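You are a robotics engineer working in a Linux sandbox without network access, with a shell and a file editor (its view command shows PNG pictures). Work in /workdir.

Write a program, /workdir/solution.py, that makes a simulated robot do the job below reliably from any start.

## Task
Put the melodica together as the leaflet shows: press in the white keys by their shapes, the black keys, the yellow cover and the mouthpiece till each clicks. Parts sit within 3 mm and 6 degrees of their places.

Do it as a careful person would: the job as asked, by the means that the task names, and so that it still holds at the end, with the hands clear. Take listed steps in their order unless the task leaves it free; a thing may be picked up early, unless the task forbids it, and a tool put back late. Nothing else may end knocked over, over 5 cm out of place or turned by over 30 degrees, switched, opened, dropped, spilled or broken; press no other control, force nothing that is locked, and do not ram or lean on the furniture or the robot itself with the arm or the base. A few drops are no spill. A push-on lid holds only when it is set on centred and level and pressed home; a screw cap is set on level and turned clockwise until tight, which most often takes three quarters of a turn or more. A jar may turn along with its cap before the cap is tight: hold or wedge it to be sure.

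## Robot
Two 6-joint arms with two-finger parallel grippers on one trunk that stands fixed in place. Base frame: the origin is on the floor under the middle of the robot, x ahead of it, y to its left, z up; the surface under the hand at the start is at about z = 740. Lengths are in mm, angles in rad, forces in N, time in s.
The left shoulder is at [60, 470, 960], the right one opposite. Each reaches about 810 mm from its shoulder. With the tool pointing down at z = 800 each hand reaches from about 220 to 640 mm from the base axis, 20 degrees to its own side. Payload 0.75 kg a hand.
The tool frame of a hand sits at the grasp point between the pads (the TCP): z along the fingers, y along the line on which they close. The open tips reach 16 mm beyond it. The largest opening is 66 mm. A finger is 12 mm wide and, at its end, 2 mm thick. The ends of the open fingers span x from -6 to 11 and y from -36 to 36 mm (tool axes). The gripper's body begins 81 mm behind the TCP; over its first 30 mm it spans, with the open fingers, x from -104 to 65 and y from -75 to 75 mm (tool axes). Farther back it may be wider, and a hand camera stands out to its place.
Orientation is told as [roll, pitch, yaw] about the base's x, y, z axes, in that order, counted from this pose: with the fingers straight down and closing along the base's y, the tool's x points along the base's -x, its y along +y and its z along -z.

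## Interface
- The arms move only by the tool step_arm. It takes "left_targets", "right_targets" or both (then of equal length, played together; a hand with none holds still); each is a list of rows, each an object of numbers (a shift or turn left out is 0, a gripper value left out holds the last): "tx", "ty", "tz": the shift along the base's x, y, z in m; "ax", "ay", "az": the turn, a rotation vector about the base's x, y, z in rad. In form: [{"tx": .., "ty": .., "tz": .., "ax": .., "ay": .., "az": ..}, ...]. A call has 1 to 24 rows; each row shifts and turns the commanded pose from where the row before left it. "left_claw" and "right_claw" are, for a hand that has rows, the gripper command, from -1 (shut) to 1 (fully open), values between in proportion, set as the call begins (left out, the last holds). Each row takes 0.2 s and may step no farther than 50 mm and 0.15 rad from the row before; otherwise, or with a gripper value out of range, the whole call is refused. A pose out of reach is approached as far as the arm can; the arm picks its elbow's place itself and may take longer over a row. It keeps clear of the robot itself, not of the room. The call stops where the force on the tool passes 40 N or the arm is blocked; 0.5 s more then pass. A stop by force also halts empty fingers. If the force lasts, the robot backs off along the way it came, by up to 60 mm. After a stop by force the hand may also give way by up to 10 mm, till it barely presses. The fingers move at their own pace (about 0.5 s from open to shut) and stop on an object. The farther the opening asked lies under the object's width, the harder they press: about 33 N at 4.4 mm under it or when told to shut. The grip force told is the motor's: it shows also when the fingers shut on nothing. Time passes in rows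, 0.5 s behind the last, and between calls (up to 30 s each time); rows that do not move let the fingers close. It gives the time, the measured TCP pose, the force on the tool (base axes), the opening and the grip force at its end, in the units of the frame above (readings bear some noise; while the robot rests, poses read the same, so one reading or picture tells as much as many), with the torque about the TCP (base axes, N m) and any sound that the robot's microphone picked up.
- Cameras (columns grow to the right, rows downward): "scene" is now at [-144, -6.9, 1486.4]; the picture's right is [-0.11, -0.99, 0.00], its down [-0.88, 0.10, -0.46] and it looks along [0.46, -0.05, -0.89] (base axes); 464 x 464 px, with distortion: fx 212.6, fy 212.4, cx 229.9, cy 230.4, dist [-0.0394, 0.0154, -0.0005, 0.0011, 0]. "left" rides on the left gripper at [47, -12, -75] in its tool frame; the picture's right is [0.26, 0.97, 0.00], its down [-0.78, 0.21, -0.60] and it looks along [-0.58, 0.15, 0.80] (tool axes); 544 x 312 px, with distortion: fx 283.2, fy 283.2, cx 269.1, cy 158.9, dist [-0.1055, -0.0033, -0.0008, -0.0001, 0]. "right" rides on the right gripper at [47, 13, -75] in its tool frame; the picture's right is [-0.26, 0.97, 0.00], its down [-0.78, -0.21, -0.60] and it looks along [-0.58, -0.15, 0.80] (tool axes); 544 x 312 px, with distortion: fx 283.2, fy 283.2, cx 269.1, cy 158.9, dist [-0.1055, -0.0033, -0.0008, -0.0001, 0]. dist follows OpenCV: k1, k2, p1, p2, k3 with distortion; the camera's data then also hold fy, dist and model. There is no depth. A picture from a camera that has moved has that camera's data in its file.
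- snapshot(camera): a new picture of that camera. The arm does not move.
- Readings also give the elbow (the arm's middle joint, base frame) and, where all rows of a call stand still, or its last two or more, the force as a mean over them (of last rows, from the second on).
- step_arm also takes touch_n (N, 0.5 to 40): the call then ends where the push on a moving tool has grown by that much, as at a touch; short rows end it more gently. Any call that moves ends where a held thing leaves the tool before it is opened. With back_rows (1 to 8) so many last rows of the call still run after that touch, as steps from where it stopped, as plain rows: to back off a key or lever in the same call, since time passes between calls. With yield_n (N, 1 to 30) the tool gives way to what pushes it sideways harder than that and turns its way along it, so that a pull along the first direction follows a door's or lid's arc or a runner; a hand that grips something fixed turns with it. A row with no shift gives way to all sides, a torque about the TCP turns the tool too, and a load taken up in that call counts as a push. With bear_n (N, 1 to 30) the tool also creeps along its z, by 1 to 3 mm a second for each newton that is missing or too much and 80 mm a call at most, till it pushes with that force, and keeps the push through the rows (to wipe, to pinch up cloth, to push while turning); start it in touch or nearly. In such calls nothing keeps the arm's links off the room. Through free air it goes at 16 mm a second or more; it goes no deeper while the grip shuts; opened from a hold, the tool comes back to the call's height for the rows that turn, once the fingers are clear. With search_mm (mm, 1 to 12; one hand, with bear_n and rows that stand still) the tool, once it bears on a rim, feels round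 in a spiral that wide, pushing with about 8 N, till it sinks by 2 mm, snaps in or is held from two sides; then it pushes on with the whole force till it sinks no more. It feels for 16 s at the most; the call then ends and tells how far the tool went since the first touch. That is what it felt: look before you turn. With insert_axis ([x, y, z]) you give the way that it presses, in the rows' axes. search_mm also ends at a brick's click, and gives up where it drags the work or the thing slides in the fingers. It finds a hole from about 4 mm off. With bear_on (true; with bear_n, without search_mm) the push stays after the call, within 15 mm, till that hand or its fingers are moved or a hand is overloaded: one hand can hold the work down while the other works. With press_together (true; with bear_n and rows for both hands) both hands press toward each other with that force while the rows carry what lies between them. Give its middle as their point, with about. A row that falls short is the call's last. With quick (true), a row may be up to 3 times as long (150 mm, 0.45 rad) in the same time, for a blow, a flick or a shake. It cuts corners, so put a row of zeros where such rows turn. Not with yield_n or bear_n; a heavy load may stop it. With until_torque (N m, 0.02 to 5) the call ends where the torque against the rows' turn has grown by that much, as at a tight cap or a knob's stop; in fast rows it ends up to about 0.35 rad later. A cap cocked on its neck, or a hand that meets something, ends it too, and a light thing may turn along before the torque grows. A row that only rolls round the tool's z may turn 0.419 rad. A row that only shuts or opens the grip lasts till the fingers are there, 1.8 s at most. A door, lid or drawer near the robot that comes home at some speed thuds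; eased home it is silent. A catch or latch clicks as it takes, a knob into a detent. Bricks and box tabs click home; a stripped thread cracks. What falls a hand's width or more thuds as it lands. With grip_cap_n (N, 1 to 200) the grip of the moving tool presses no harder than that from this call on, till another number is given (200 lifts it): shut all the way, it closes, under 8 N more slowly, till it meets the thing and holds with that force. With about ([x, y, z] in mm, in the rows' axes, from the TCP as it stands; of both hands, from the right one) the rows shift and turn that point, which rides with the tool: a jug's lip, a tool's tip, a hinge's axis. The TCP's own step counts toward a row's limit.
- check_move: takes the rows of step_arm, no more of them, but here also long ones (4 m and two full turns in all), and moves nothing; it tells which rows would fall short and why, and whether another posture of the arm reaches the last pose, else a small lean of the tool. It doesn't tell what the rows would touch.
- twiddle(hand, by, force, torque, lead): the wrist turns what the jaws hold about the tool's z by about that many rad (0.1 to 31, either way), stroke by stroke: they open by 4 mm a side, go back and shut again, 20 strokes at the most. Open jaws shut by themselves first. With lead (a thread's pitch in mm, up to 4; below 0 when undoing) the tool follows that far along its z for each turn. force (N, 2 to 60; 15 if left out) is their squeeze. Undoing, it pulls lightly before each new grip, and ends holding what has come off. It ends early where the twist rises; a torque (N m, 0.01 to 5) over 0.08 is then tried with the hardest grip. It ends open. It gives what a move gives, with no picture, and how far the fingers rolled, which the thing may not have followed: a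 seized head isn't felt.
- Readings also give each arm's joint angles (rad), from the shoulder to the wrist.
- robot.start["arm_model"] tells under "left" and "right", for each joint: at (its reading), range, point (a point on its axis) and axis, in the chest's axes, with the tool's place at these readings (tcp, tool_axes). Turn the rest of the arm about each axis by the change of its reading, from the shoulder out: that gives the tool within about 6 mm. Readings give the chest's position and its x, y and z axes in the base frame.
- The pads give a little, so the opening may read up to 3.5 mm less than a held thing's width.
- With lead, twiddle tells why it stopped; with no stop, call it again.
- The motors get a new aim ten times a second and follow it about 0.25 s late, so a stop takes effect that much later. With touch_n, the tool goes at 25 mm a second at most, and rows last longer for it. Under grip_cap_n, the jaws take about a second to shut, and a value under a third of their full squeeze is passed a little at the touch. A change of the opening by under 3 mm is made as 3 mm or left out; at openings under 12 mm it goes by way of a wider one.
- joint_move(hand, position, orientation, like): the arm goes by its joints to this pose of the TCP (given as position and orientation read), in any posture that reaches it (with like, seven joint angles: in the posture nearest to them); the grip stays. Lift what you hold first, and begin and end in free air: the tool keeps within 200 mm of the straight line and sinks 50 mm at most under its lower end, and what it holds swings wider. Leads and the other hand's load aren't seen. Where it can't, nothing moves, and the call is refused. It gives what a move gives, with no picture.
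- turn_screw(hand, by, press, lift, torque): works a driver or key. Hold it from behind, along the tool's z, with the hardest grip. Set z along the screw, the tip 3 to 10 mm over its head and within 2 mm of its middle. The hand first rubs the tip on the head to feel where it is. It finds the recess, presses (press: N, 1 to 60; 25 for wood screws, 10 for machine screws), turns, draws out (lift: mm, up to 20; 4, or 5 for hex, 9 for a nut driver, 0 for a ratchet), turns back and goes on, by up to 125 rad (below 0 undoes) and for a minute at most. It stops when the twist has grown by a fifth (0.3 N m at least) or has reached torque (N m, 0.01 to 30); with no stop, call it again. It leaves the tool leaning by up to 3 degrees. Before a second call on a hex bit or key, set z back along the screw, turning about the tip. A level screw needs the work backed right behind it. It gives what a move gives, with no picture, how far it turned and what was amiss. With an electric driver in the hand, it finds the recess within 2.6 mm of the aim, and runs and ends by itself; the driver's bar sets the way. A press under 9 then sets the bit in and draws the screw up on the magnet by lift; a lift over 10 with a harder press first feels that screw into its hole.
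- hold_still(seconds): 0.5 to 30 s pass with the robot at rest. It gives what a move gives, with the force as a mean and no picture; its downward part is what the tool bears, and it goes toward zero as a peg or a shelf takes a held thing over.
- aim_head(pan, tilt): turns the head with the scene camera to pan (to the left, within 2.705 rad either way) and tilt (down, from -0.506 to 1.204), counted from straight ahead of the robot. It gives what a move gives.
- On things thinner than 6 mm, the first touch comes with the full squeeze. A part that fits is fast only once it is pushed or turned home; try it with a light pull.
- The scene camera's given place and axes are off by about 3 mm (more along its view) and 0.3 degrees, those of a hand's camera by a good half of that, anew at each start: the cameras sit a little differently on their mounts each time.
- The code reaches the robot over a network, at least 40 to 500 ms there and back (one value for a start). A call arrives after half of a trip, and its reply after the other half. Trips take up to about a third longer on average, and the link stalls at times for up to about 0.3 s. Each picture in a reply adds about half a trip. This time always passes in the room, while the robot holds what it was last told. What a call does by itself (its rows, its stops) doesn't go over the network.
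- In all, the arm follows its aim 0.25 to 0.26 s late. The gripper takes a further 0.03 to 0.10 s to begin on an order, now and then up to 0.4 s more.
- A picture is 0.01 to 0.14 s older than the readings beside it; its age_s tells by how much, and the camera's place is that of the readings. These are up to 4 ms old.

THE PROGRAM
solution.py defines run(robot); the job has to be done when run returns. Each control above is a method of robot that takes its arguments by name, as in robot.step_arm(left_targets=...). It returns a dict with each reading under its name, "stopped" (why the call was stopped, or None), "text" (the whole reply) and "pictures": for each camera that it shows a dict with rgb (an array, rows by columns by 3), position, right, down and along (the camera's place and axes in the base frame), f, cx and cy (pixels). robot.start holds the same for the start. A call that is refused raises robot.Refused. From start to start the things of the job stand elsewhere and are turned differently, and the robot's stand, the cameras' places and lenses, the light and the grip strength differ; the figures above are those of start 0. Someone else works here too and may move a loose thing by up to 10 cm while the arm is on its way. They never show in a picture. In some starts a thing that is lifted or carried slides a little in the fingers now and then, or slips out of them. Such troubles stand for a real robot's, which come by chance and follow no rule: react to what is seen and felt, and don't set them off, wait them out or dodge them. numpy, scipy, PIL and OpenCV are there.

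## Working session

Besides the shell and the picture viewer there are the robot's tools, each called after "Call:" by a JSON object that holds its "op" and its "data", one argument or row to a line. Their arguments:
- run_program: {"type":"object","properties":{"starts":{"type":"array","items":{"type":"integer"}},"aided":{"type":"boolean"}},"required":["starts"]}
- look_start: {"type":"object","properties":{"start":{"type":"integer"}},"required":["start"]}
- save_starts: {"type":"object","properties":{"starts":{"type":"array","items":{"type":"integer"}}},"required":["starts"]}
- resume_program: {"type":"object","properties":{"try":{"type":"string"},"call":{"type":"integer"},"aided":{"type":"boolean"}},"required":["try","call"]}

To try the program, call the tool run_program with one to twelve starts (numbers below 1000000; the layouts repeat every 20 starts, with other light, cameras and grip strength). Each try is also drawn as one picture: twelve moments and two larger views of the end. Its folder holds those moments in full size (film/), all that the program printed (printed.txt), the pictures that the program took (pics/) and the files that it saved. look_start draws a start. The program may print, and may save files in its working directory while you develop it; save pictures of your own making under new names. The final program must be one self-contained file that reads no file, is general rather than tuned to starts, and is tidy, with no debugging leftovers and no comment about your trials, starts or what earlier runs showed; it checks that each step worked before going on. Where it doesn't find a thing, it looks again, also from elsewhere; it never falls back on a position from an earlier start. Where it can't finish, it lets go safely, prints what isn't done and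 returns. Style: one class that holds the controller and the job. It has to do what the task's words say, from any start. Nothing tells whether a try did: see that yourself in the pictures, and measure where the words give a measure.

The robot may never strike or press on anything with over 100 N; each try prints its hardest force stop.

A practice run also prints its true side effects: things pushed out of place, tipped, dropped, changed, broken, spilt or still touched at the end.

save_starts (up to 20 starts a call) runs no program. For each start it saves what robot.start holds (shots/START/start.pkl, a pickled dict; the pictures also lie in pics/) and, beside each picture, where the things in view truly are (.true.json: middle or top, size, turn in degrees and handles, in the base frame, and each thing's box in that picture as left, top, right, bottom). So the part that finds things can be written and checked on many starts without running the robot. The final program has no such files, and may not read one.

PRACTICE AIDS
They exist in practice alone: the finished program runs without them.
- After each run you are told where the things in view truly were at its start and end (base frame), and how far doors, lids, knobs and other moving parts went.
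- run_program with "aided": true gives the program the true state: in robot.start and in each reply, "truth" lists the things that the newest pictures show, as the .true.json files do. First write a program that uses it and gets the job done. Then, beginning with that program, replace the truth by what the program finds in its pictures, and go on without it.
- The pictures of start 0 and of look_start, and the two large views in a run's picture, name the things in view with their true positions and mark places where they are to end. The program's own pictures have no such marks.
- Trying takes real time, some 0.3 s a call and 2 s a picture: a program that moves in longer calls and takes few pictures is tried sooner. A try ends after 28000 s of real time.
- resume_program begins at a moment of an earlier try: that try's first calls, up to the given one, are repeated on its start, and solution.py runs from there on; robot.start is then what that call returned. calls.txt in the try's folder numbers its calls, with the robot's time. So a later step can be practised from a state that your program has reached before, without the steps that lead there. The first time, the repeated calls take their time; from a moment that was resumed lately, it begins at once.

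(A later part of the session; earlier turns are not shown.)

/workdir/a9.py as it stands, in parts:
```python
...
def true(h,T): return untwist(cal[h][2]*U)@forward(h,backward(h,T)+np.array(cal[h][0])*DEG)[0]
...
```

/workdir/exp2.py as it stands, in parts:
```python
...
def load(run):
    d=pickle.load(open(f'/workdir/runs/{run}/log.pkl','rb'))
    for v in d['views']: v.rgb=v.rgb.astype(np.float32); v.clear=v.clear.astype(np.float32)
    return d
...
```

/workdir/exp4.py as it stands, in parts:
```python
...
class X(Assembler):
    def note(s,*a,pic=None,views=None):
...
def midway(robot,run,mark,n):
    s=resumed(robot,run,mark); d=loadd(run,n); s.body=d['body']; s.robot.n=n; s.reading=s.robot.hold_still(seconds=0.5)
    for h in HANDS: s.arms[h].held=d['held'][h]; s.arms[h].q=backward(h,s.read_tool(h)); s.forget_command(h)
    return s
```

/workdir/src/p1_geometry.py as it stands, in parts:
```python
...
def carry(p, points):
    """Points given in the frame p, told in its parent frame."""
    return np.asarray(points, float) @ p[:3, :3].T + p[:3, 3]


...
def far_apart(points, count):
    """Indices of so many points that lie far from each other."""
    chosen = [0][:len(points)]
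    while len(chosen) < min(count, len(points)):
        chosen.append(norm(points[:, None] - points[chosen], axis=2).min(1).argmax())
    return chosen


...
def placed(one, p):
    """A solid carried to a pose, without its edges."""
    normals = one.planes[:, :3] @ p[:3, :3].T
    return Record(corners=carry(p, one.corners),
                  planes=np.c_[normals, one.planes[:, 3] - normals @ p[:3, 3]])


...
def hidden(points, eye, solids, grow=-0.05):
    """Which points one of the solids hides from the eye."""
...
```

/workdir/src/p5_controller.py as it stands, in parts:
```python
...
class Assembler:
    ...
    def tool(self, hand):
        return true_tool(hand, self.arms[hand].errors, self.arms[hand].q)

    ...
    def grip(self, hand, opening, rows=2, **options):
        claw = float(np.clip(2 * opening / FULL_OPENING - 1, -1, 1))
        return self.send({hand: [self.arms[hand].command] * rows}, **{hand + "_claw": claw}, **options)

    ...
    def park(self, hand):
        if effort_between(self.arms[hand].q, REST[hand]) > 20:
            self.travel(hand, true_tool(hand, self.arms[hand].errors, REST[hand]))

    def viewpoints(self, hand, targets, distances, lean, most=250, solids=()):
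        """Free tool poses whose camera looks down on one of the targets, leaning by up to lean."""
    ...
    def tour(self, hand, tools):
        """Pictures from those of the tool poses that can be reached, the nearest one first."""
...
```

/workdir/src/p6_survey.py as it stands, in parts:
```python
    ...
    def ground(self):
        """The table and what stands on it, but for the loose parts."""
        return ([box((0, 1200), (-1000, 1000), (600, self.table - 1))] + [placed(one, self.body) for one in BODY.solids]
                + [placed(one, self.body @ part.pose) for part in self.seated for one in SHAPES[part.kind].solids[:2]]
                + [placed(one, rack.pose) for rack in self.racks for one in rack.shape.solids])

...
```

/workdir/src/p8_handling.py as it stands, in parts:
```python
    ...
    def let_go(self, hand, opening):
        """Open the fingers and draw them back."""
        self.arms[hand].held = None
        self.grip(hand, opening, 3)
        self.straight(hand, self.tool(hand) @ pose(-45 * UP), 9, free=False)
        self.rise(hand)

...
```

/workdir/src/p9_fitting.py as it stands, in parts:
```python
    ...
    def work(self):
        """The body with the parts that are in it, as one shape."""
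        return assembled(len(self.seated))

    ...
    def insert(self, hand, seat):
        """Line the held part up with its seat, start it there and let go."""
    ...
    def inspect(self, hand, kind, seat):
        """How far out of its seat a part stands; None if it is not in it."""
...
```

```bash
cd /workdir && cat src/p9_fitting.py; cat exp4.py; cat solution.py; cat sh.py
```

```text
    # ------------------------------------------------------------ watching the body

    def work(self):
        """The body with the parts that are in it, as one shape."""
        return assembled(len(self.seated))

    def body_prior(self, shift, turn):
        return dict(prior=stiffness((shift, shift, 0.2), (0.06, 0.06, turn)),
                    mean=flat_pose(*self.body[:2, 3], self.table, yaw_of(self.body)))

    def watch(self, hands):
        """Pictures from the hands. The first tells where the body is; the others are set right by the body."""
        views, holder = [self.look(hand) for hand in hands], self.holder()
        screens = self.load_solids(holder, self.tool(holder)) if holder else []
        fit = max((fit_edges(views, self.work(), self.body, reaches=reaches, screens=screens, **self.body_prior(4, 2))
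                   for reaches in ((14, 9, 5, 3), (4, 3))), key=lambda fit: fit.share)
        before = self.body
        self.body = fit.pose
        fits = [fit_edges([view], self.work(), self.body, reaches=(4, 3, 2), screens=screens, **self.body_prior(0.4, 0.1))
                for view in views]
        self.note("body", fit.share, twist(inverse(before) @ fits[0].pose) * U, [(f.share, f.count) for f in fits], twist(inverse(fits[0].pose) @ fits[-1].pose) * U)
        if max(fit.share for fit in fits) < 0.4:
            self.body_astray = True
            raise Setback("the body is not where it was")
        self.body = fits[0].pose
        for view, fit in zip(views, fits):
            view.pose = self.body @ inverse(fit.pose) @ view.pose
        return views

    def post_watch(self, hand, kind, p, postures):
        """Take a hand to where its camera adds most to the other's view of a part, and is out of its way."""
        other, shape = OTHER[hand], SHAPES[kind]
        if self.opening(hand) < 50:
            self.grip(hand, FULL_OPENING, 1)
        solids = sum((self.arm_obstacles(other, q) for q in postures), [])
        centre = carry(p, CENTRES[kind])
        tools = self.viewpoints(hand, centre, (130, 260), 1.15, 150, solids)
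        if not len(tools):
            raise Setback("the %s camera cannot get at the seat" % hand)
        first = true_tool(other, self.arms[other].errors, postures[-1])
        screens = [placed(one, first) for one in hand_solids(other, 14)] + self.ground()[1:5]
        ray = unit((first @ self.arms[other].mount)[:3, 3] - centre)
        eyes = (tools @ self.arms[hand].mount)[:, :3, 3]
        points = carry(p, shape.points[::6])
        shown = np.array([1 - hidden(points, eye, screens).mean() for eye in eyes])
        merit = shown ** 2 * (0.2 + norm(np.cross(unit(eyes - centre), ray), axis=1)) / norm(eyes - centre, axis=1)
        effort = effort_between(self.joints_for(hand, tools), self.arms[hand].q)
        self.travel(hand, tools[(merit / (2500 + effort)).argmax()])

    def find_body_again(self):
        """Look for a body that has been moved, first from above and then from near by."""
        for hand in HANDS:
            self.park(hand)
        rough = find_body(self.overview(), self.table)
        if rough is None:
            raise Setback("the body was not found")
        rough = rough @ pose(turn=np.pi * UP * (rough[:2, 0] @ self.body[:2, 0] < 0))
        hand = OTHER[self.holder() or "left"]
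        tools = self.viewpoints(hand, rough[:3, 3], (240, 320), 0.6)
        views = self.tour(hand, tools[far_apart(tools[:, :3, 3], 3)])
        fit = max((fit_edges(views, self.work(), start, stiffness((10, 10, 0.2), (0.06, 0.06, 4)), (12, 8, 5, 3, 2))
                   for start in rough @ flat_poses((-10, 0, 10), (-10, 0, 10), 0, [0])), key=lambda fit: fit.share)
        if fit.share < 0.35:
            raise Setback("the body was not made out")
        self.body, self.body_astray = fit.pose, False

    # ------------------------------------------------------------ setting parts in

    def push(self, ways, forces, far=20.0):
        """Push with each hand its way, harder each time, till a click is heard or a hand has gone so far."""
        starts, clicks = {hand: self.tool(hand) for hand in ways}, self.clicks
        for force in forces:
            commands = {}
            for hand, way in ways.items():
                gone = (self.tool(hand) - starts[hand])[:3, 3] @ way
                q, ahead = (self.joints_for(hand, shifted(starts[hand], (gone + more) * way)) for more in (0, 2))
                lead = force * way @ jacobian(hand, q)[:3] / JOINT_STIFFNESS
                sliding = np.clip((ahead - q) / 0.001, -1, 1)
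                commands[hand] = [self.command_for(hand, q + share * (lead + ahead - q), min(3 * share, 1) * sliding)
                                  for share in PULSE]
            self.send(self.within_row_limits(commands, 1))
            self.note("push", force, self.clicks - clicks, *[(self.tool(h) - starts[h])[:3, 3] @ self.body[:3, :3] for h in ways], self.reading["stopped"])
            if self.clicks > clicks or max(apart(self.tool(hand), starts[hand])[0] for hand in ways) > far:
                break

    def brace(self, hand):
        """Set a hand's open fingers against the body's far end, in line with the socket."""
        tools = []
        for tilt, turn, height in itertools.product(np.arange(-10, 41, 10) * DEG, (0, np.pi), (22, 27)):
            tool = pose((0, SOCKET[1, 3], height), rotations(1, tilt) @ FINGERS_DOWN @ rotations(2, turn)) @ pose(-TIP)
            tips = carry(tool, hand_points(hand, 40, True)[0])
            tools.append(shifted(tool, (BODY.corners[:, 0].max() - tips[tips[:, 2] < BODY_Z, 0].min(), 0, 0)))
        clear = self.body @ shifted(np.array(tools), (7, 0, 0))
        cost = self.stance_costs(hand, clear, 40, self.obstacles()) + clear[:, 2, 3] / 5 + 8 * clear[:, 2, 2]
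        if np.isinf(cost.min()):
            raise Setback("the body's far end is out of reach")
        self.grip(hand, 40, 1)
        self.travel(hand, self.above(hand, clear[cost.argmin()]))
        self.settle(hand, clear[cost.argmin()], 2)
        self.straight(hand, self.body @ shifted(tools[cost.argmin()], (0.5, 0, 0)), 3, free=False)

    def ways_in(self, hand, kind):
        """Which way a hand pushes a part home, and the other hand the body if it would slide."""
        way = self.body[:3, :3] @ INWARD[kind]
        return {hand: way, OTHER[hand]: -way} if kind == "mouthpiece" else {hand: way}

    def insert(self, hand, seat):
        """Line the held part up with its seat, start it there and let go."""
        held = self.arms[hand].held
        kind, mouth, cameras = held.kind, MOUTH[held.kind], (hand, OTHER[hand])
        seat = seat @ SYMMETRY[kind][self.setting_costs(hand, kind, seat, self.hold_of(hand)).argmin()]

        def goal(out):
            return self.body @ shifted(seat, -out * INWARD[kind]) @ inverse(held.pose)

        def offsets():
            return misfit(kind, inverse(self.body @ seat) @ self.tool(hand) @ held.pose)

        def measure():
            if not self.track_held(hand, self.watch(cameras)):
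                raise Setback("the part was not made out in the fingers")
            self.note("  off", offsets(), twist(inverse(self.body @ seat) @ self.tool(hand) @ held.pose) * U)
            return offsets()

        hover, clicks = self.above(hand, goal(mouth + 8)), self.clicks
        self.travel(hand, hover)
        self.post_watch(OTHER[hand], kind, goal(STARTED) @ held.pose, self.joints_for(hand, np.array([hover, goal(0)])))
        measure()
        if np.isinf(self.setting_costs(hand, kind, seat, self.hold_of(hand)).min()):
            raise Setback("the part has shifted in the fingers")
        self.settle(hand, goal(mouth + 8), 3)
        measure()
        if kind == "mouthpiece":
            self.brace(OTHER[hand])
            cameras = [hand]
        before, pushes = np.inf, 0
        for step in range(1, 30):
            out, beside = offsets()
            if step % 6 == 0 or out < mouth + 1.7 and beside < 1.4:
                out, beside = measure()
            if out < mouth + 1.7 and beside < 1.3:
                pushes += 1
                self.push(self.ways_in(hand, kind), FORCES[:1 + pushes], max(out - 5, 0))
                out, beside = measure()
            if self.clicks > clicks or out < STARTED + 0.3 and beside < 1.8 or pushes == 4:
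                break
            onward = beside < 1.1 and out < before - 1.5
            aim, before = (max(out - 5.5, mouth - 1.5), out) if onward else (mouth + 5.5, np.inf)
            self.note("  line", out, beside, aim)
            self.straight(hand, goal(aim), 6, free=aim > mouth + 3.5)
        if self.clicks == clicks and (out > STARTED + 0.3 or beside > 1.8):
            self.straight(hand, goal(mouth + 8), 6, free=False)
            raise Setback("the part did not find its seat")
        self.standing = clicks
        if self.clicks == clicks and np.isfinite(crowding(hand, goal(0)[None], held.width, self.obstacles(), np.zeros(1))[0]):
            self.push(self.ways_in(hand, kind), FORCES if kind == "mouthpiece" else FORCES[1:3])
        self.let_go(hand, held.width + 6)

    def inspect(self, hand, kind, seat):
        """How far out of its seat a part stands; None if it is not in it."""
        views, shape = self.watch((hand, OTHER[hand])), SHAPES[kind]
        loose = np.abs(INWARD[kind]) > 0
        prior = stiffness(np.where(loose, 4, 0.3), np.where(np.arange(3) == LENGTHWISE[kind], 0.3, 2))
        fit = max((fit_edges(views, shape, self.body @ shifted(seat, -out * INWARD[kind]), prior, (5, 3, 2), self.ground()[1:])
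                   for out in (0, 3, 6, 9)), key=lambda fit: fit.share)
        out, beside = misfit(kind, inverse(self.body @ seat) @ fit.pose)
        self.note("inspect", fit.share, fit.count, out, beside, twist(inverse(self.body @ seat) @ fit.pose) * U, pic=(views, [(shape, fit.pose)]))
        return out if fit.share > 0.4 and beside < 2.5 else None

    def press(self, kind, seat, out):
        """Press a standing part home with closed fingertips; tells which hand did it."""
        spot = carry(self.body @ seat, PRESS_SPOTS[kind] + out * UP)
        turns = [rotations(2, heading) @ rotations(0, lean) @ rotations(2, spin) @ FINGERS_DOWN for heading, lean, spin
                 in itertools.product(np.arange(8) * np.pi / 4, (0, 0.2, 0.4), np.arange(12) * np.pi / 6)]
        tools = np.array([pose(spot + 6 * UP, turn) for turn in turns]) @ pose(-TIP)
        costs = {hand: self.stance_costs(hand, tools, 0, self.obstacles()) + 30 * tools[:, 2, 2]
                 + effort_between(self.joints_for(hand, tools), self.arms[hand].q) / 300 for hand in HANDS}
        hand = min(HANDS, key=lambda hand: costs[hand].min())
        if np.isinf(costs[hand].min()):
            raise Setback("the seat is out of reach")
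        tool = tools[costs[hand].argmin()]
        self.grip(hand, 0, 1)
        self.travel(hand, self.above(hand, shifted(tool, 12 * UP)))
        self.settle(hand, tool, 1.5)
        self.straight(hand, shifted(tool, -8 * UP), 4, free=False)
        self.push({hand: -UP}, FORCES[1:])
        self.straight(hand, shifted(tool, 30 * UP), free=False)
        self.grip(hand, 40)
        return hand

    def press_mouthpiece(self, seat, out):
        """Take the started mouthpiece by its outer end and push it home against the other hand."""
        part = Record(kind="mouthpiece", pose=self.body @ shifted(seat, -out * INWARD["mouthpiece"]))
        hand = "left" if self.body[1, 0] < 0 else "right"
        holds = self.picks(hand, Record(kind=part.kind, pose=self.body @ shifted(seat, 2 * INWARD[part.kind])))
        if not len(holds.cost):
            raise Setback("the mouthpiece is out of reach")
        self.brace(OTHER[hand])
        self.take(hand, part, some(holds, holds.cost.argmin()), self.ground()[1:])
        self.push(self.ways_in(hand, part.kind), FORCES)
        self.let_go(hand, self.arms[hand].held.width + 8)
        return hand

    def mount(self, kind, seat):
        """Put one part in, or go on with it, till it is heard and seen to be home."""
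        if self.body_astray:
            self.find_body_again()
        if self.standing is None:
            hand = self.fetch(kind, seat)
            self.insert(hand, seat)
        else:
            hand = self.face(kind, seat)
        for presses in range(3):
            if kind == "mouthpiece" or presses:
                self.rise(OTHER[hand])
                self.post_watch(OTHER[hand], kind, self.body @ seat, [self.arms[hand].q])
            out = self.inspect(hand, kind, seat)
            if out is None:
                self.standing = None
                self.doubts.append((self.body @ seat)[:3, 3])
                raise Setback("the part did not stay in its seat")
            if out < 2 and (self.clicks > self.standing or presses == 2):
                self.standing = None
                self.seated.append(Record(kind=kind, pose=seat))
                return
            if presses < 2:
                hand = self.press_mouthpiece(seat, out) if kind == "mouthpiece" else self.press(kind, seat, out)
        raise Setback("the part did not go home")

    def face(self, kind, seat):
        """Point both cameras at a seat; tells the nearer hand."""
        centre = carry(self.body @ seat, CENTRES[kind])
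        hand = "left" if centre[1] > 0 else "right"
        tools = self.viewpoints(hand, centre, (140, 220), 0.6, 40, [])
        if not len(tools):
            raise Setback("the %s camera cannot get at the seat" % hand)
        self.travel(hand, tools[0])
        self.post_watch(OTHER[hand], kind, self.body @ seat, [self.arms[hand].q])
        return hand

    # ------------------------------------------------------------ the job

    def persist(self, tries, step, *arguments):
        """Do a step, starting anew after each setback; tells the last setback if it never worked."""
        for _ in range(tries):
            try:
                for hand in HANDS:
                    self.rise(hand)
                step(*arguments)
                return None
            except (Setback, self.robot.Refused) as setback:
                trouble = str(setback)
                self.note("SETBACK", trouble)
        return trouble

    def assemble(self):
        """The whole job, in the leaflet's order."""
        trouble = self.persist(3, self.survey) or self.persist(3, self.calibrate) or self.persist(3, self.take_stock)
        for kind, seat in JOB:
            trouble = trouble or self.persist(8, self.mount, kind, seat)
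        self.finish(trouble)

    def finish(self, trouble):
        """Free the hands, take them clear and tell what is not done."""
        if self.holder():
            self.persist(3, self.put_down, self.holder())
        for hand in HANDS:
            self.persist(3, self.park, hand)
        if trouble:
            left = collections.Counter(NAMES[kind] for kind, _ in JOB[len(self.seated):])
            print("Stopped: %s. Not in place: %s." % (trouble, ", ".join("%d x %s" % (n, name) for name, n in left.items())))
        else:
            print("All parts are in place.")


def run(robot):
    Assembler(robot).assemble()
from exp3 import *
import dev,os
dev.U=U
def fmt(a):
    if isinstance(a,(float,np.floating)): return '%.2f'%a
    if isinstance(a,np.ndarray): return '['+' '.join('%.1f'%x for x in a.ravel())+']'
    if isinstance(a,(list,tuple)): return '('+' '.join(map(fmt,a))+')'
    return str(a)
def state(s): return {k:v for k,v in vars(s).items() if k not in('robot','reading')}
class X(Assembler):
    def note(s,*a,pic=None,views=None):
        n=s.robot.n
        print('#%d t%.0f'%(n,s.reading['time_s']),*map(fmt,a),file=open('trace.txt','a'))
        if a[0]=='SETBACK': print('#%d k%d'%(n,len(s.seated)),a[1],file=open('setbacks.txt','a'))
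        if pic:
            os.makedirs('d',exist_ok=True); names={id(v):k for k,v in SHAPES.items()}
            V=[Record(**vars(v)|dict(rgb=cv2.imencode('.png',v.rgb)[1],clear=cv2.imencode('.png',v.clear)[1])) for v in pic[0]]
            pickle.dump(dict(views=V,items=[(names.get(id(sh),'work'),p) for sh,p in pic[1]],k=len(s.seated),body=s.body,held={h:s.arms[h].held for h in HANDS},tools={h:s.tool(h) for h in HANDS}),open('d/%d.pkl'%n,'wb'))
        if views: pickle.dump(dict(views=views,things=list(s.robot.things.values()),state=state(s),n=n),open('scan%s.pkl'%(n if s.seated else ''),'wb'))
    def mark(s):
        os.makedirs('st',exist_ok=True); pickle.dump(state(s),open('st/%d.pkl'%s.robot.n,'wb')); s.note('MARK',len(s.seated),'cpu',time.process_time())
    def mount(s,kind,seat):
        s.mark(); Assembler.mount(s,kind,seat)
    def go_on(s,upto=19,tries=8):
        trouble=None
        for kind,seat in JOB[len(s.seated):upto]: trouble=trouble or s.persist(tries,s.mount,kind,seat)
        s.mark(); s.finish(trouble)
def resumed(robot,run,n):
    s=X.__new__(X); vars(s).update(pickle.load(open(f'/workdir/runs/{run}/st/{n}.pkl','rb'))); s.robot=Spy(robot); s.robot.n=n
    s.reading=robot.start
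    if 'left_width' not in s.reading: s.reading=s.robot.hold_still(seconds=0.5)
    return s
def loadd(run,n):
    d=pickle.load(open(glob.glob(f'/workdir/runs/{run}/d/{n}.pkl')[0],'rb'))
    for v in d['views']: v.rgb=cv2.imdecode(v.rgb,-1); v.clear=cv2.imdecode(v.clear,-1)
    d['shapes']=[(assembled(d['k']) if k=='work' else SHAPES[k],p) for k,p in d['items']]
    return d
def midway(robot,run,mark,n):
    s=resumed(robot,run,mark); d=loadd(run,n); s.body=d['body']; s.robot.n=n; s.reading=s.robot.hold_still(seconds=0.5)
    for h in HANDS: s.arms[h].held=d['held'][h]; s.arms[h].q=backward(h,s.read_tool(h)); s.forget_command(h)
    return s
import sys; sys.path.insert(0,'/workdir')
from exp4 import *
def run(robot):
    s=midway(robot,'023_start0',391,425); h='left'; o='right'; seat=JOB[2][1]; V=[]
    for peg in PEGS['R']:
        c=carry(s.body@seat,(*peg,1)); sol=s.arm_obstacles(o); T=s.viewpoints(h,c,(100,260),1.45,3000,sol); E=(T@s.arms[h].mount)[:,:3,3]
        P=c+np.array([[3,3,0],[-3,-3,0],[3,-3,0],[-3,3,0],[0,0,2]])
        ok=np.array([not hidden(P,e,sol[:-2]+s.ground()[1:]).any() for e in E]); T=T[ok];E=E[ok]; print(len(T))
        near=np.argsort(norm(E-c,axis=1))[:15]
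        V+=s.tour(h,T[near][far_apart(E[near],2)])
    s.note('x',pic=(V,[(SHAPES['R'],s.tool(o)@s.arms[o].held.pose),(s.work(),s.body)]))
from exp4 import *
run=sys.argv[1]; ims=[];lab=[]; sc=float(os.environ.get('SC',1.5))
for n in sys.argv[2:]:
    d=loadd(run,n)
    for v in d['views']: ims.append(draw(v,[] if os.environ.get('RAW') else d['shapes'],sc)); lab.append(n+v.hand[0])
sheet(ims,'v/a.png',int(os.environ.get('C',2)),1,lab)
```

```bash
cd /workdir && RAW=1 SC=2 python sh.py 024_start0 430; cat runs/024_start0/printed.txt; cat src/p8_handling.py src/p4g_grasps.py
```

```text
0
15

    # ------------------------------------------------------------ handling parts

    def above(self, hand, tool):
        """The tool pose, raised till the hand and its load are over all the low things."""
        gap = self.arm_room(hand, self.joints_for(hand, tool), self.clutter(), 10)[0]
        return shifted(tool, (10 - gap) * UP)

    def rise(self, hand):
        goal = self.above(hand, self.tool(hand))
        if apart(goal, self.tool(hand))[0] > 3:
            self.straight(hand, goal, free=False)

    def settle(self, hand, goal, within=1.2):
        """Go straight to a pose, and again while the readings put the tool beside it."""
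        for _ in range(4):
            if not self.straight(hand, goal):
                raise Setback("the %s hand was stopped" % hand)
            if apart(self.tool(hand), goal)[0] < within:
                break

    def let_go(self, hand, opening):
        """Open the fingers and draw them back."""
        self.arms[hand].held = None
        self.grip(hand, opening, 3)
        self.straight(hand, self.tool(hand) @ pose(-45 * UP), 9, free=False)
        self.rise(hand)

    def take(self, hand, part, hold, solids):
        """Close a hand on a part, steering by its own camera."""
        views, expected = [], part.pose
        prior = seen_from(stiffness((2, 2, 0.3), (1, 1, 4)), inverse(expected) @ pose(centre_of(part)))
        screens = [one for one in solids if outside(one, carry(expected, SHAPES[part.kind].corners)).min() < 25]
        self.grip(hand, hold.opening + 14, 1)
        self.travel(hand, self.above(hand, expected @ hold.pose @ STAND_OFF))
        try:
            for back, within in ((24, 3), (0, 1.2)):
                views.append(self.look(hand))
                fit = max((fit_edges(views, SHAPES[part.kind], part.pose, prior, reaches, screens, expected)
                           for reaches in ((14, 9, 5, 3, 2), (5, 3, 2))), key=lambda fit: fit.share)
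                self.note("take", hand, fit.share, fit.count, twist(inverse(expected @ hold.pose) @ fit.pose @ hold.pose) * U, pic=(views[-1:], [(SHAPES[part.kind], fit.pose)]))
                if fit.share < 0.42:
                    raise Setback("the part is not where it was")
                part.pose = fit.pose
                self.grip(hand, hold.opening, 1)
                self.settle(hand, part.pose @ hold.pose @ pose(-back * UP), within)
            slip = twist(inverse(part.pose @ hold.pose @ pose(TIP)) @ self.tool(hand) @ pose(TIP))
            self.grip(hand, 0, 4)
            self.note("grip", slip * U, self.opening(hand), hold.width)
            if abs(self.opening(hand) + 1.2 - hold.width) > 3.5:
                raise Setback("the fingers missed the part")
        except Setback:
            self.let_go(hand, hold.opening)
            raise
        self.arms[hand].held = Record(kind=part.kind, width=hold.width, pose=inverse(
            hold.pose @ pose(TIP) @ untwist(slip * [1, 0, 1, 0, 1, 0]) @ pose(-TIP)))

    def pick_up(self, hand, part, hold):
        """Take a part from where it lies and lift it clear."""
        try:
            self.take(hand, part, hold, self.obstacles(part)[1:])
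        except Setback:
            part.failures += 1
            self.doubts.append(centre_of(part))
            raise
        self.parts = [other for other in self.parts if other is not part]
        self.rise(hand)
        self.track_held(hand, [self.look(hand)])

    def hold_of(self, hand):
        """The hold that a hand has, as a record of one."""
        held = self.arms[hand].held
        return Record(pose=inverse(held.pose)[None], width=np.array([held.width]), cost=np.zeros(1))

    def track_held(self, hand, views):
        """Measure anew how a part sits between a hand's fingers."""
        held, tip = self.arms[hand].held, self.tool(hand) @ pose(TIP)
        prior = seen_from(stiffness((2, 0.1, 0.5), (0.3, 3, 0.3)), inverse(held.pose) @ pose(TIP))
        fits = []
        for turn, x, z in itertools.product((0, 0.2, -0.2, 0.45, -0.45), (0, 7, -7), (0, 5)):
            start = tip @ pose((x, 0, z), (0, turn, 0)) @ pose(-TIP) @ held.pose
            fits += [fit_edges(views, SHAPES[held.kind], start, prior, reaches) for reaches in ((12, 8, 5, 3, 2), (5, 3, 2))]
            best = max(fits, key=lambda fit: fit.share)
            if best.share > 0.65:
                break
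        self.note("held", hand, len(fits), best.share, best.count, twist(inverse(tip) @ best.pose @ inverse(held.pose) @ pose(TIP)) * U, pic=(views, [(SHAPES[held.kind], best.pose), (self.work(), self.body)]))
        if best.share > 0.4:
            held.pose = inverse(self.tool(hand)) @ best.pose
        return best.share > 0.4

    def hand_over(self, giver, hold):
        """Pass the part to the other hand, which takes it by this hold."""
        taker, held, offers = OTHER[giver], self.arms[giver].held, self.offers(giver)
        relative = held.pose @ hold.pose
        cost = self.meeting_costs(giver, offers, relative) + 0.1 * (
            self.meeting_costs(giver, offers, relative @ STAND_OFF) + strain(self.joints_for(giver, offers.pose @ STAND_OFF)))
        for tool in offers.pose[np.argsort(cost)[:np.isfinite(cost).sum()]]:
            q = self.joints_for(taker, tool @ relative @ [np.eye(4), STAND_OFF])
            forearm = self.arm_obstacles(giver, self.joints_for(giver, tool))[:1]
            if (self.arm_room(taker, q, self.fixtures + forearm).min() > 15
                    and self.arm_room(giver, self.joints_for(giver, tool), self.fixtures + self.clutter())[0] > 12):
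                break
        else:
            raise Setback("the hands cannot meet")
        self.travel(giver, tool)
        self.track_held(giver, [self.look(giver)])
        if np.isinf(self.passing_costs(giver, some(self.hold_of(giver), 0), some(hold, None), np.inf)[0]):
            raise Setback("the part has shifted in the fingers")
        hold.opening = hold.width + 12
        self.take(taker, Record(kind=held.kind, pose=self.tool(giver) @ held.pose), hold, [])
        self.let_go(giver, held.width + 10)
        self.track_held(taker, [self.look(taker)])

    def put_down(self, hand):
        """Lay what a hand holds on a free spot of the table."""
        held, count = self.arms[hand].held, 3000
        tools = np.tile(np.eye(4), (count, 1, 1))
        heading, spin = self.dice.uniform(-np.pi, np.pi, (2, count))
        tools[:, :3, :3] = rotations(2, heading) @ rotations(0, np.pi - self.dice.uniform(0, 0.7, count)) @ rotations(2, spin)
        points = carry(held.pose, SHAPES[held.kind].points[::4])
        tools[:, :2, 3] = self.dice.uniform((280, 0), (480, 520), (count, 2)) * [1, SIDE[hand]]
        tools[:, 2, 3] = self.table + 1.5 - spread_out(tools, points)[..., 2].min(1)
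        solids = self.obstacles()
        cost = (self.stance_costs(hand, tools, held.width + 12, solids) + np.ptp(spread_out(tools, points)[..., 2], axis=1) / 5
                + barrier(room(tools, points, solids[1:], 50) - 3, 15))
        if np.isinf(cost.min()):
            raise Setback("there is no room to put the part down")
        goal = tools[cost.argmin()]
        self.travel(hand, self.above(hand, goal))
        self.straight(hand, goal, 8, free=False)
        self.doubts.append(goal[:3, 3])
        self.let_go(hand, held.width + 12)

    def holder(self):
        return next((hand for hand in HANDS if self.arms[hand].held), None)

    def fetch(self, kind, seat):
        """Get a part into a hand that can set it into the seat."""
        if not self.holder():
            while self.doubts:
                self.look_about(self.doubts.pop())
            if not any(part.kind == kind for part in self.parts):
                self.take_stock()
            choice = self.choose_pick(kind, seat)
            if not choice:
                raise Setback("no such part is within reach")
            part, hand, chain = choice
            self.note("PICK", kind, hand, centre_of(part), part.pose[2, :3], chain.cost, *[(carry(h.pose, TIP), h.pose[:3, 2]) for h in chain.holds])
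            self.pick_up(hand, part, chain.holds[0])
        for _ in range(4):
            hand = self.holder()
            chain = self.best_chain(hand, kind, seat, self.hold_of(hand), self.endings(kind, seat))
            self.note("CHAIN", hand, chain.cost, *[(carry(h.pose, TIP), h.pose[:3, 2]) for h in chain.holds])
            if len(chain.holds) == 1:
                return hand
            if not chain.holds:
                break
            self.hand_over(hand, chain.holds[1])
        self.put_down(self.holder())
        raise Setback("the part could not be set from that hold")


# ---------------------------------------------------------------- grasps

# Where fingers can hold a part: the axis that they close along, and the block between them.
BLOCKS = {kind: [(0, ((-10.15, 10.15), (-56, -11.1), (0, 12))), (0, (TAIL[kind], (-11.1, 56), (0, 12))),
                 (2, ((-10.15, 10.15), (-33, -11.1), (0, 12))), (2, ((-10.15, 10.15), (-56, -39), (0, 12))),
                 (2, (TAIL[kind], (-11.1, 56), (0, 12)))] for kind in TAIL}
BLOCKS.update(black=[(0, ((-4.6, 4.6), (-31, 16), (0, 21))), (0, ((-4.9, 4.9), (14, 33), (0, 12))),
                     (2, ((-4.6, 4.6), (-19, 16), (0, 21)))],
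              cover=[(1, ((-50, 50), (-16, 16), (0, 8)))],
              mouthpiece=[(1, ((-16, 2), (-10, 10), (-5, 5))), (1, ((-46, -18), (-8, 8), (-5, 5)))])
PAD = np.array([(x, 0, z) for z in np.arange(-8.9, 0.5) for x in np.linspace(-5.5, 5.5, 7)])
STAND_OFF = pose((0, 0, -60))
HANDOVER_COST = 4.0


def some(holds, index):
    """One or several of a record's holds."""
    return Record(**{name: values[index] for name, values in vars(holds).items()})


def each(holds):
    return [some(holds, i) for i in range(len(holds.cost))]


def together(groups):
    return Record(**{name: np.concatenate([vars(holds)[name] for holds in groups]) for name in vars(groups[0])})


def charged(holds, cost, **fields):
    """The holds that remain possible with this cost added."""
    return some(Record(**vars(holds) | fields | {"cost": holds.cost + cost}), np.isfinite(cost))


def varied(holds, count):
    """So many cheap holds that differ from each other."""
    marks = spread_out(holds.pose, [TIP, (15, 0, -25)]).reshape(-1, 6)
    likeness, chosen = np.zeros(len(marks)), []
    for _ in range(min(count, len(marks))):
        chosen.append((holds.cost + likeness).argmin())
        likeness += 6 * np.exp(-((marks - marks[chosen[-1]]) ** 2).sum(1) / 15 ** 2)
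        likeness[chosen[-1]] = np.inf
    return some(holds, chosen)


def block_grasps(axis, limits, lengthwise):
    """Tool poses that have the fingertips on a block's two faces, and the share of the pad in touch."""
    low, high = np.array(limits, float).T
    stations = [np.linspace(a + 2, b - 2, 7 if b - a > 11 else 4) for a, b in limits]
    stations[lengthwise] = np.linspace(low[lengthwise] + 7, high[lengthwise] - 7,
                                       min(round((high - low)[lengthwise] / 8) - 1, 7))
    stations[axis] = [(low[axis] + high[axis]) / 2]
    down = FINGERS_DOWN if axis == 1 else np.roll(np.eye(3), axis - 1, 0)
    turns = rotations(axis, np.arange(0, 360, 15) * DEG)[:, None] @ down @ rotations(2, [0, np.pi])
    tips = np.array([pose(tip, turn) for tip in corners_of(*stations) for turn in turns.reshape(-1, 3, 3)])
    pads = spread_out(tips, PAD)
    return tips @ pose(-TIP), ((pads >= low) & (pads <= high)).all(-1).mean(1)


@functools.lru_cache(None)
def grasps_of(kind):
    """The ways to hold a part: tool poses in its frame, with the width held and a cost for a poor hold."""
    groups = []
    for axis, limits in BLOCKS[kind]:
        tools, touch = block_grasps(axis, limits, LENGTHWISE[kind])
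        width = np.ptp(limits[axis])
        sound = (touch > 0.29) & ((tools[:, 2, 2] < -0.7) | (kind != "mouthpiece"))
        tools, touch = tools[sound], touch[sound]
        path = corners_of((-1.3, 3.5, 8.2), np.array([1, -1]) * (width / 2 + 3), np.arange(-50, 15, 3))
        points = np.vstack([path, hand_points("left", round(width + 5), True)[0], *hand_points("left", round(width + 12), True)])
        lever = norm(spread_out(tools, [TIP])[:, 0] - CENTRES[kind], axis=1)
        holds = charged(Record(pose=tools, width=np.full(len(tools), width),
                               cost=14 * np.maximum(0.8 - touch, 0) ** 2 + (lever / 60) ** 2),
                        np.where(room(tools, points, SHAPES[kind].solids, 2) > 1.7, 0, np.inf))
        groups += [Record(**vars(holds) | {"pose": turn @ holds.pose})
                   for turn in SYMMETRY[kind][:None if kind == "mouthpiece" else 1]]
    return together(groups)


def barrier(margin, scale):
    """A cost that rises as a margin is used up, and is infinite beyond it."""
    return np.where(margin > 0, 8 * np.exp(-np.maximum(margin, 0) / scale), np.inf)


def strain(q):
    """The cost of postures with a stretched elbow or with joints near their limits."""
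    return barrier(np.minimum(q - JOINT_LOW, JOINT_HIGH - q) - 0.03, [0.1, 0.1, 0.17, 0.1, 0.1, 0.08]).sum(-1)


def crowding(hand, tools, openings, solids, cost, spare=0.0):
    """The costs, raised by how near a gripper at each of the tool poses comes to the solids."""
    cost, openings = cost.copy(), np.round(np.broadcast_to(openings, len(cost)))
    for opening in np.unique(openings):
        tips, rest = hand_points(hand, opening, True)
        rough = hand_points(hand, opening, False)[1]
        for points, least, scale in ((rough, 4 + 2 * spare, 1e-3), (tips, spare, 1), (rest, 4 + 2 * spare, 3)):
            index = np.flatnonzero(np.isfinite(cost) & (openings == opening))
            cost[index] += barrier(room(tools[index], points, solids, least + 4 * scale + 0.1) - least, scale)
    return cost
```

View /workdir/v/a.png

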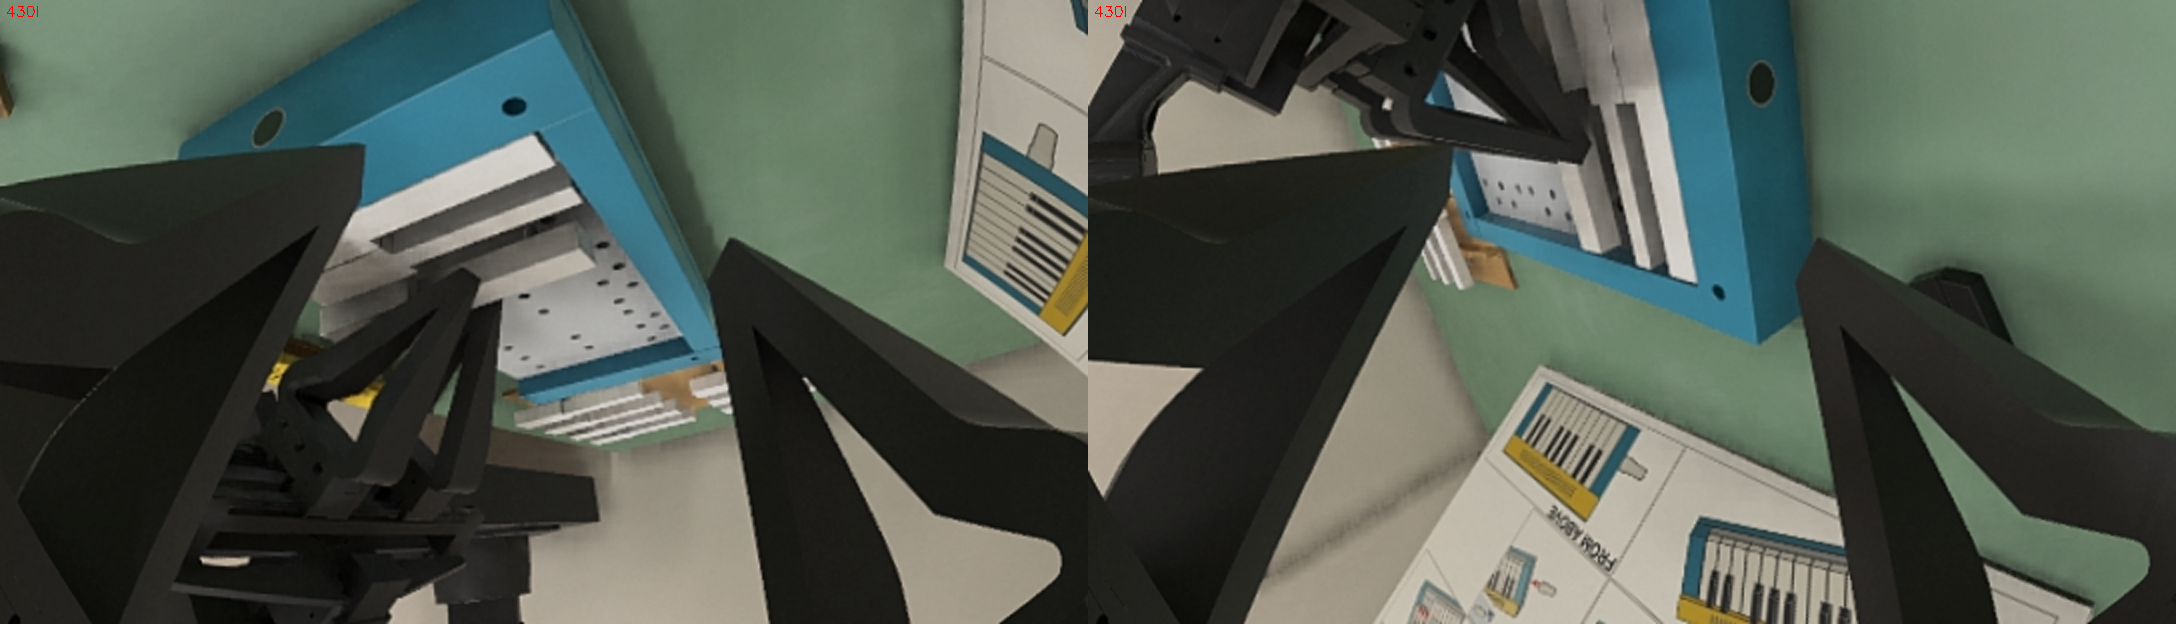

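```bash
cd /workdir && cat exp3.py | head -60; cat tr.sh; cut -c1-170 runs/023_start0/trace.txt | grep -v "body\|held" | head -60
```

```text
from dev import *
import traceback
U=np.array([1,1,1,57.3,57.3,57.3])
class Spy:
    def __init__(s,r): s.r=r; s.start=r.start; s.Refused=r.Refused; s.f=open('texts.txt','w'); s.n=0; s.things={}
    def __getattr__(s,k):
        def f(**kw):
            o=getattr(s.r,k)(**kw); s.n+=1
            if o.get('truth'):
                s.truth=o['truth']
                for t in o['truth']: s.things[t['name'],tuple(np.round(np.array(t['centre'])/3))]=t
            s.f.write('#%d %s %s\n%s\n'%(s.n,k,{a:(len(b) if 'targets' in a else b) for a,b in kw.items()},o['text'] if k!='snapshot' else '')); s.f.flush(); return o
        return f
def im(v): return v.rgb[:,:,::-1].copy()
def loadscan(k):
    d=pickle.load(open(sorted(glob.glob(f'/workdir/runs/*_start{k}/scan.pkl'))[-1],'rb')); s=Assembler.__new__(Assembler); vars(s).update(d['state'])
    s.reading=dict(left_width=66,right_width=66); s.stands={}; s.clicks=0
    for a in s.arms.values(): a.offers=None
    if 'over' in d: s.mark_out([d['over']]); s.leaflet_solids=[placed(LEAFLET,s.leaflet)]; s.fixtures+=s.leaflet_solids
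    s.standing=None; s.doubts=[]; s.body_astray=False
    try: s.parts,s.racks=pickle.load(open(f'/workdir/v/found{k}.pkl','rb'))
    except FileNotFoundError: pass
    for p in s.parts:
        p.failures=0
        if p.kind in STANDS and p.count>100: s.stands[p.kind]=[placed(o,flat_pose(*p.pose[:3,3],yaw_of(p.pose))) for o in STANDS[p.kind]]
    return s,d
#!/bin/bash
# tr.sh RUN from to [exclude-regex]
grep -Ev "${4:- body | held }" /workdir/runs/$1/trace.txt | awk -F'[# ]' -v a=$2 -v b=$3 '$2>=a && $2<=b' | sed -E 's/ t[0-9]+ +/ /; s/-0\.0([] ])/0\1/g; s/\.0([] ])/\1/g; s/ None$//' | cut -c1-${W:-170}
#391 t463 MARK 2 cpu 0.96
#391 t463 PICK R right [489.8 -239.7 763.0] [0.0 -0.0 1.0] 4.46 ([2.7 13.6 7.3] [0.0 0.7 -0.7])
#394 t470 take right 0.85 117 [-0.9 -0.3 0.7 -0.1 0.0 -0.1]
#397 t473 take right 0.89 227 [-0.7 -0.1 -0.0 0.2 0.2 -0.3]
#400 t477 grip [0.6 -0.5 -0.4 0.0 0.2 0.0] 13.70 14.85
#402 t479 CHAIN right 3.88 ([2.8 5.6 6.9] [-0.0 0.7 -0.7])
#408 t488   off (41.88 1.67) [-0.7 -1.5 41.6 0.5 -0.1 0.2]
#411 t491   off (17.41 0.72) [0.5 -0.3 17.4 0.0 -0.1 -0.3]
#411 t491   line 17.41 0.72 11.91
#412 t493   line 10.20 1.68 14.50
#413 t494   line 12.12 0.27 7.50
#414 t495   line 9.63 2.54 14.50
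#415 t496   line 13.80 1.37 14.50
#418 t497   off (14.08 0.42) [-0.1 -0.3 13.6 -0.8 -0.0 -0.1]
#418 t497   line 14.08 0.42 8.58
#421 t499   off (10.05 0.80) [0.6 -0.4 9.9 0.3 -0.0 0.1]
#422 t503 push 7 0 [0.4 0.2 -1.2] None
#423 t505 push 12 0 [-0.5 0.1 -1.2] None
#425 t505   off (9.92 0.94) [0.5 -0.4 9.0 -1.4 -0.4 0.4]
#425 t505   line 9.92 0.94 7.50
#428 t508   off (10.37 0.50) [0.1 -0.2 9.9 -0.7 0.1 0.4]
#429 t512 push 7 0 [0.2 0.1 -0.9] None
#430 t514 push 12 0 [-1.2 0.7 -0.8] None
#431 t516 push 17 0 [-1.4 0.7 -0.9] None
#433 t516   off (10.00 1.36) [-0.9 0.5 9.1 -1.4 0.1 0.5]
#433 t516   line 10.00 1.36 14.50
#434 t519   line 14.28 0.47 8.78
#437 t520   off (10.67 0.25) [0.1 -0.2 10.4 -0.4 -0.2 -0.0]
#438 t524 push 7 0 [-1.4 1.1 -1.0] None
#439 t526 push 12 0 [-0.9 1.2 -0.1] None
#440 t529 push 17 0 [-1.5 0.7 -1.1] None
#441 t531 push 23 0 [-2.0 0.9 -1.2] None
#443 t531   off (9.78 1.08) [-0.8 0.1 9.1 -1.1 -0.5 0.4]
#443 t531   line 9.78 1.08 7.50
#444 t534   line 10.37 2.28 14.50
#447 t535   off (12.88 0.52) [0.4 0.3 12.6 -0.4 -0.3 0.1]
#447 t535   line 12.88 0.52 7.50
#448 t537   line 10.50 1.47 14.50
#449 t538   line 12.42 1.70 14.50
#450 t539   line 14.04 1.23 14.50
#451 t540   line 14.03 1.02 8.53
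#454 t541   off (10.39 0.45) [0.3 -0.0 10.1 -0.5 0.1 -0.3]
#455 t545 push 7 0 [-0.7 0.5 -0.7] None
#456 t547 push 12 0 [-0.9 0.5 -0.7] None
#457 t550 push 17 0 [-2.2 1.0 -1.0] None
#458 t552 push 23 0 [-1.8 0.6 -1.0] None
#459 t554 push 30 0 [-1.2 0.5 -2.1] None
#461 t554   off (9.68 0.44) [-0.3 0.3 9.1 -0.9 -0.2 0.1]
#462 t557 SETBACK the part did not find its seat
#463 t558 MARK 2 cpu 17.07
#463 t558 CHAIN right 4.61 ([2.9 7.3 5.4] [-0.0 0.8 -0.6])
#467 t563   off (41.70 0.89) [0.6 0.6 41.6 0.2 -0.1 -0.1]
#470 t566   off (18.39 0.60) [0.1 0.6 18.3 -0.1 0.1 -0.2]
#470 t566   line 18.39 0.60 12.89
#471 t568   line 12.27 0.35 7.50
#474 t569   off (15.34 2.17) [-0.4 2.3 13.1 -3.6 -0.2 0.3]
#474 t569   line 15.34 2.17 14.50
#475 t571   line 16.08 0.35 10.58
#476 t572   line 16.55 1.95 14.50
#479 t573   off (14.30 1.42) [-0.1 -1.6 12.3 3.2 -0.0 0.3]
```

```bash
cd /workdir && python -c "
import json,glob
f=sorted(glob.glob('shots/0/pics/*.true.json'))[-1]; d=json.load(open(f)); 
t=d if isinstance(d,list) else d.get('things',d)
for x in list(t)[:7]: print(x)
"; ls runs/024_start0 runs/024_start0/pics | head -30
```

```text
{'name': 'melodica body', 'centre': [430.0, -65.0, 758.0], 'size': [270.0, 133.0, 37.0], 'yaw': -94.0, 'tilt': 0, 'foot_top_z': [740.0, 776.0], 'box': [196, 174, 262, 205]}
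{'name': 'white melodica key', 'centre': [348.0, -378.0, 758.0], 'size': [20.0, 112.0, 21.0], 'yaw': -90.0, 'tilt': 0, 'foot_top_z': [748.0, 769.0], 'box': [298, 187, 311, 210]}
{'name': 'white melodica key', 'centre': [348.0, -243.0, 758.0], 'size': [20.0, 112.0, 21.0], 'yaw': -90.0, 'tilt': 0, 'foot_top_z': [748.0, 769.0], 'box': [269, 189, 279, 213]}
{'name': 'white melodica key', 'centre': [488.0, -333.0, 758.0], 'size': [20.0, 112.0, 21.0], 'yaw': -90.0, 'tilt': 0, 'foot_top_z': [748.0, 769.0], 'box': [283, 164, 292, 184]}
{'name': 'white melodica key', 'centre': [373.0, -497.0, 750.0], 'size': [20.0, 112.0, 21.0], 'yaw': 67.0, 'tilt': 0, 'foot_top_z': [740.0, 761.0], 'box': [327, 181, 333, 204]}
{'name': 'white melodica key', 'centre': [348.0, -288.0, 758.0], 'size': [20.0, 112.0, 21.0], 'yaw': -90.0, 'tilt': 0, 'foot_top_z': [748.0, 769.0], 'box': [279, 189, 289, 212]}
{'name': 'white melodica key', 'centre': [488.0, -378.0, 758.0], 'size': [20.0, 112.0, 21.0], 'yaw': -90.0, 'tilt': 0, 'foot_top_z': [748.0, 769.0], 'box': [292, 163, 302, 184]}
runs/024_start0:
calls.txt
d
film
film.png
pics
printed.txt
solution.py
texts.txt
trace.txt

runs/024_start0/pics:
469_left.json
469_left.png
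472_left.json
472_left.png
474_left.json
474_left.png
```

```bash
cd /workdir && grep -h inspect runs/02*/trace.txt | cut -c1-140; cat > solution.py <<'E'
import sys; sys.path.insert(0,'/workdir')
from exp4 import *
def run(robot):
    s=midway(robot,'023_start0',391,425); h='left'; o='right'; seat=JOB[2][1]; V=[]
    p=s.tool(o)@s.arms[o].held.pose; s.arms[o].held=None
    s.grip(o,20,3)
    print(s.inspect(o,'R',seat))
    s.let_go(o,20)
    print(s.inspect(o,'R',seat))
    s.park(h); s.grip(o,66)
    for peg in PEGS['R']:
        c=carry(s.body@seat,(*peg,1)); T=s.viewpoints(o,c,(90,200),1.45,3000); E=(T@s.arms[o].mount)[:,:3,3]
        P=c+np.array([[3,3,0],[-3,-3,0],[3,-3,0],[-3,3,0],[0,0,2]])
        ok=np.array([not hidden(P,e,[placed(x,p) for x in SHAPES['R'].solids[:2]]+s.ground()[1:]).any() for e in E]); T=T[ok];E=E[ok]; print(len(T))
        near=np.argsort(norm(E-c,axis=1))[:15]
        V+=s.tour(o,T[near][far_apart(E[near],2)])
    s.note('x',pic=(V,[(SHAPES['R'],p),(s.work(),s.body)]))
E
```

```text
#321 t371 inspect 0.40 224 4.56 0.12 [0.1 -0.0 4.1 -0.7 -0.0 -0.1]
#337 t394 inspect 0.97 234 -0.64 0.29 [-0.1 -0.2 -0.7 -0.1 -0.1 0.0]
#391 t463 inspect 0.93 191 -0.22 0.15 [-0.1 -0.2 -0.3 0.2 -0.2 0.0]
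#145 t264 inspect 0.90 237 5.36 0.22 [-0.1 0.0 5.0 0.5 0.1 -0.1]
#157 t286 inspect 0.97 205 -0.39 0.28 [-0.1 0.3 -0.5 0.1 0.2 -0.0]
#191 t332 inspect 0.93 190 0.57 0.18 [0.2 0.1 0.4 0.3 0.2 0.0]
#222 t374 inspect 0.86 245 1.21 0.19 [-0.1 0.1 0.7 0.8 0.0 0.1]
#232 t387 inspect 0.94 217 0.32 0.11 [-0.0 0.0 -0.1 0.7 -0.0 0.1]
```

Call:
{"op": "resume_program", "data": {
  "try": "023_start0",
  "call": 425,
  "aided": true
}}

```text
start 0: the program ran to its end; ended at 524 s after 14 calls; force stops 0; side effects: none; picture: runs/025_start0/film.png
truly, at the start (base frame, mm): melodica body middle [430.0, -65.0, 758.0], turned -94.0 degrees; white melodica key middle [348.0, -378.0, 758.0], turned -90.0 degrees; white melodica key middle [348.0, -243.0, 758.0], turned -90.0 degrees; white melodica key middle [488.0, -333.0, 758.0], turned -90.0 degrees; white melodica key middle [373.0, -497.0, 750.0], turned 67.0 degrees; white melodica key middle [348.0, -288.0, 758.0], turned -90.0 degrees; white melodica key middle [488.0, -378.0, 758.0], turned -90.0 degrees; white melodica key middle [488.0, -243.0, 758.0], turned -90.0 degrees; white melodica key middle [348.0, -333.0, 758.0], turned -90.0 degrees; white melodica key middle [505.0, -489.0, 753.0], turned 12.0 degrees; white melodica key middle [488.0, -288.0, 758.0], turned -90.0 degrees; black melodica key middle [612.0, 443.0, 748.0], turned 76.0 degrees; black melodica key middle [567.0, 380.0, 762.0], turned -58.0 degrees; black melodica key middle [288.0, 209.0, 745.0], turned 2.0 degrees; black melodica key middle [531.0, 143.0, 745.0], turned 113.0 degrees; black melodica key middle [703.0, 405.0, 749.0], turned 40.0 degrees
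truly, at the end (base frame, mm): melodica body middle [436.0, -42.0, 758.0], turned -97.0 degrees; white melodica key middle [348.0, -378.0, 758.0], turned -90.0 degrees; white melodica key middle [348.0, -243.0, 758.0], turned -90.0 degrees; white melodica key middle [488.0, -333.0, 758.0], turned -90.0 degrees; white melodica key middle [440.0, 55.0, 765.0], turned -97.0 degrees; white melodica key middle [348.0, -288.0, 758.0], turned -90.0 degrees; white melodica key middle [488.0, -378.0, 758.0], turned -90.0 degrees; white melodica key middle [428.0, 12.0, 775.0], turned -96.0 degrees; white melodica key middle [348.0, -333.0, 758.0], turned -90.0 degrees; white melodica key middle [437.0, 34.0, 766.0], turned -97.0 degrees; white melodica key middle [488.0, -288.0, 758.0], turned -90.0 degrees; black melodica key middle [612.0, 443.0, 748.0], turned 76.0 degrees; black melodica key middle [567.0, 380.0, 762.0], turned -58.0 degrees; black melodica key middle [288.0, 209.0, 745.0], turned 2.0 degrees; black melodica key middle [531.0, 143.0, 745.0], turned 113.0 degrees; black melodica key middle [703.0, 405.0, 749.0], turned 40.0 degrees
10.587508463832286
9.145912234987593
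0
3
```

```bash
cd /workdir && cat runs/025_start0/trace.txt | cut -c1-150; ls runs/025_start0/d; RAW=1 SC=1.8 python sh.py 025_start0 $(ls runs/025_start0/d | sed 's/.pkl//' | sed -n '1p;3p')
```

```text
#429 t508 body 0.77 [-0.0 -0.1 -0.1 0.0 0.0 -0.0] ((0.73 461) (0.82 611)) [-0.7 0.2 0.1 -0.0 -0.0 -0.1]
#429 t508 inspect 0.63 156 10.59 0.42 [0.1 -0.0 9.4 -1.8 -0.0 -0.4]
#433 t512 body 0.84 [0.0 0.2 0.3 -0.1 -0.0 -0.0] ((0.88 601) (0.82 718)) [-0.8 0.1 -0.1 0.1 0.0 -0.0]
#433 t512 inspect 0.73 252 9.15 1.06 [0.4 0.1 9.1 -0.1 -0.1 1.1]
#439 t524 x
429.pkl
433.pkl
439.pkl
```

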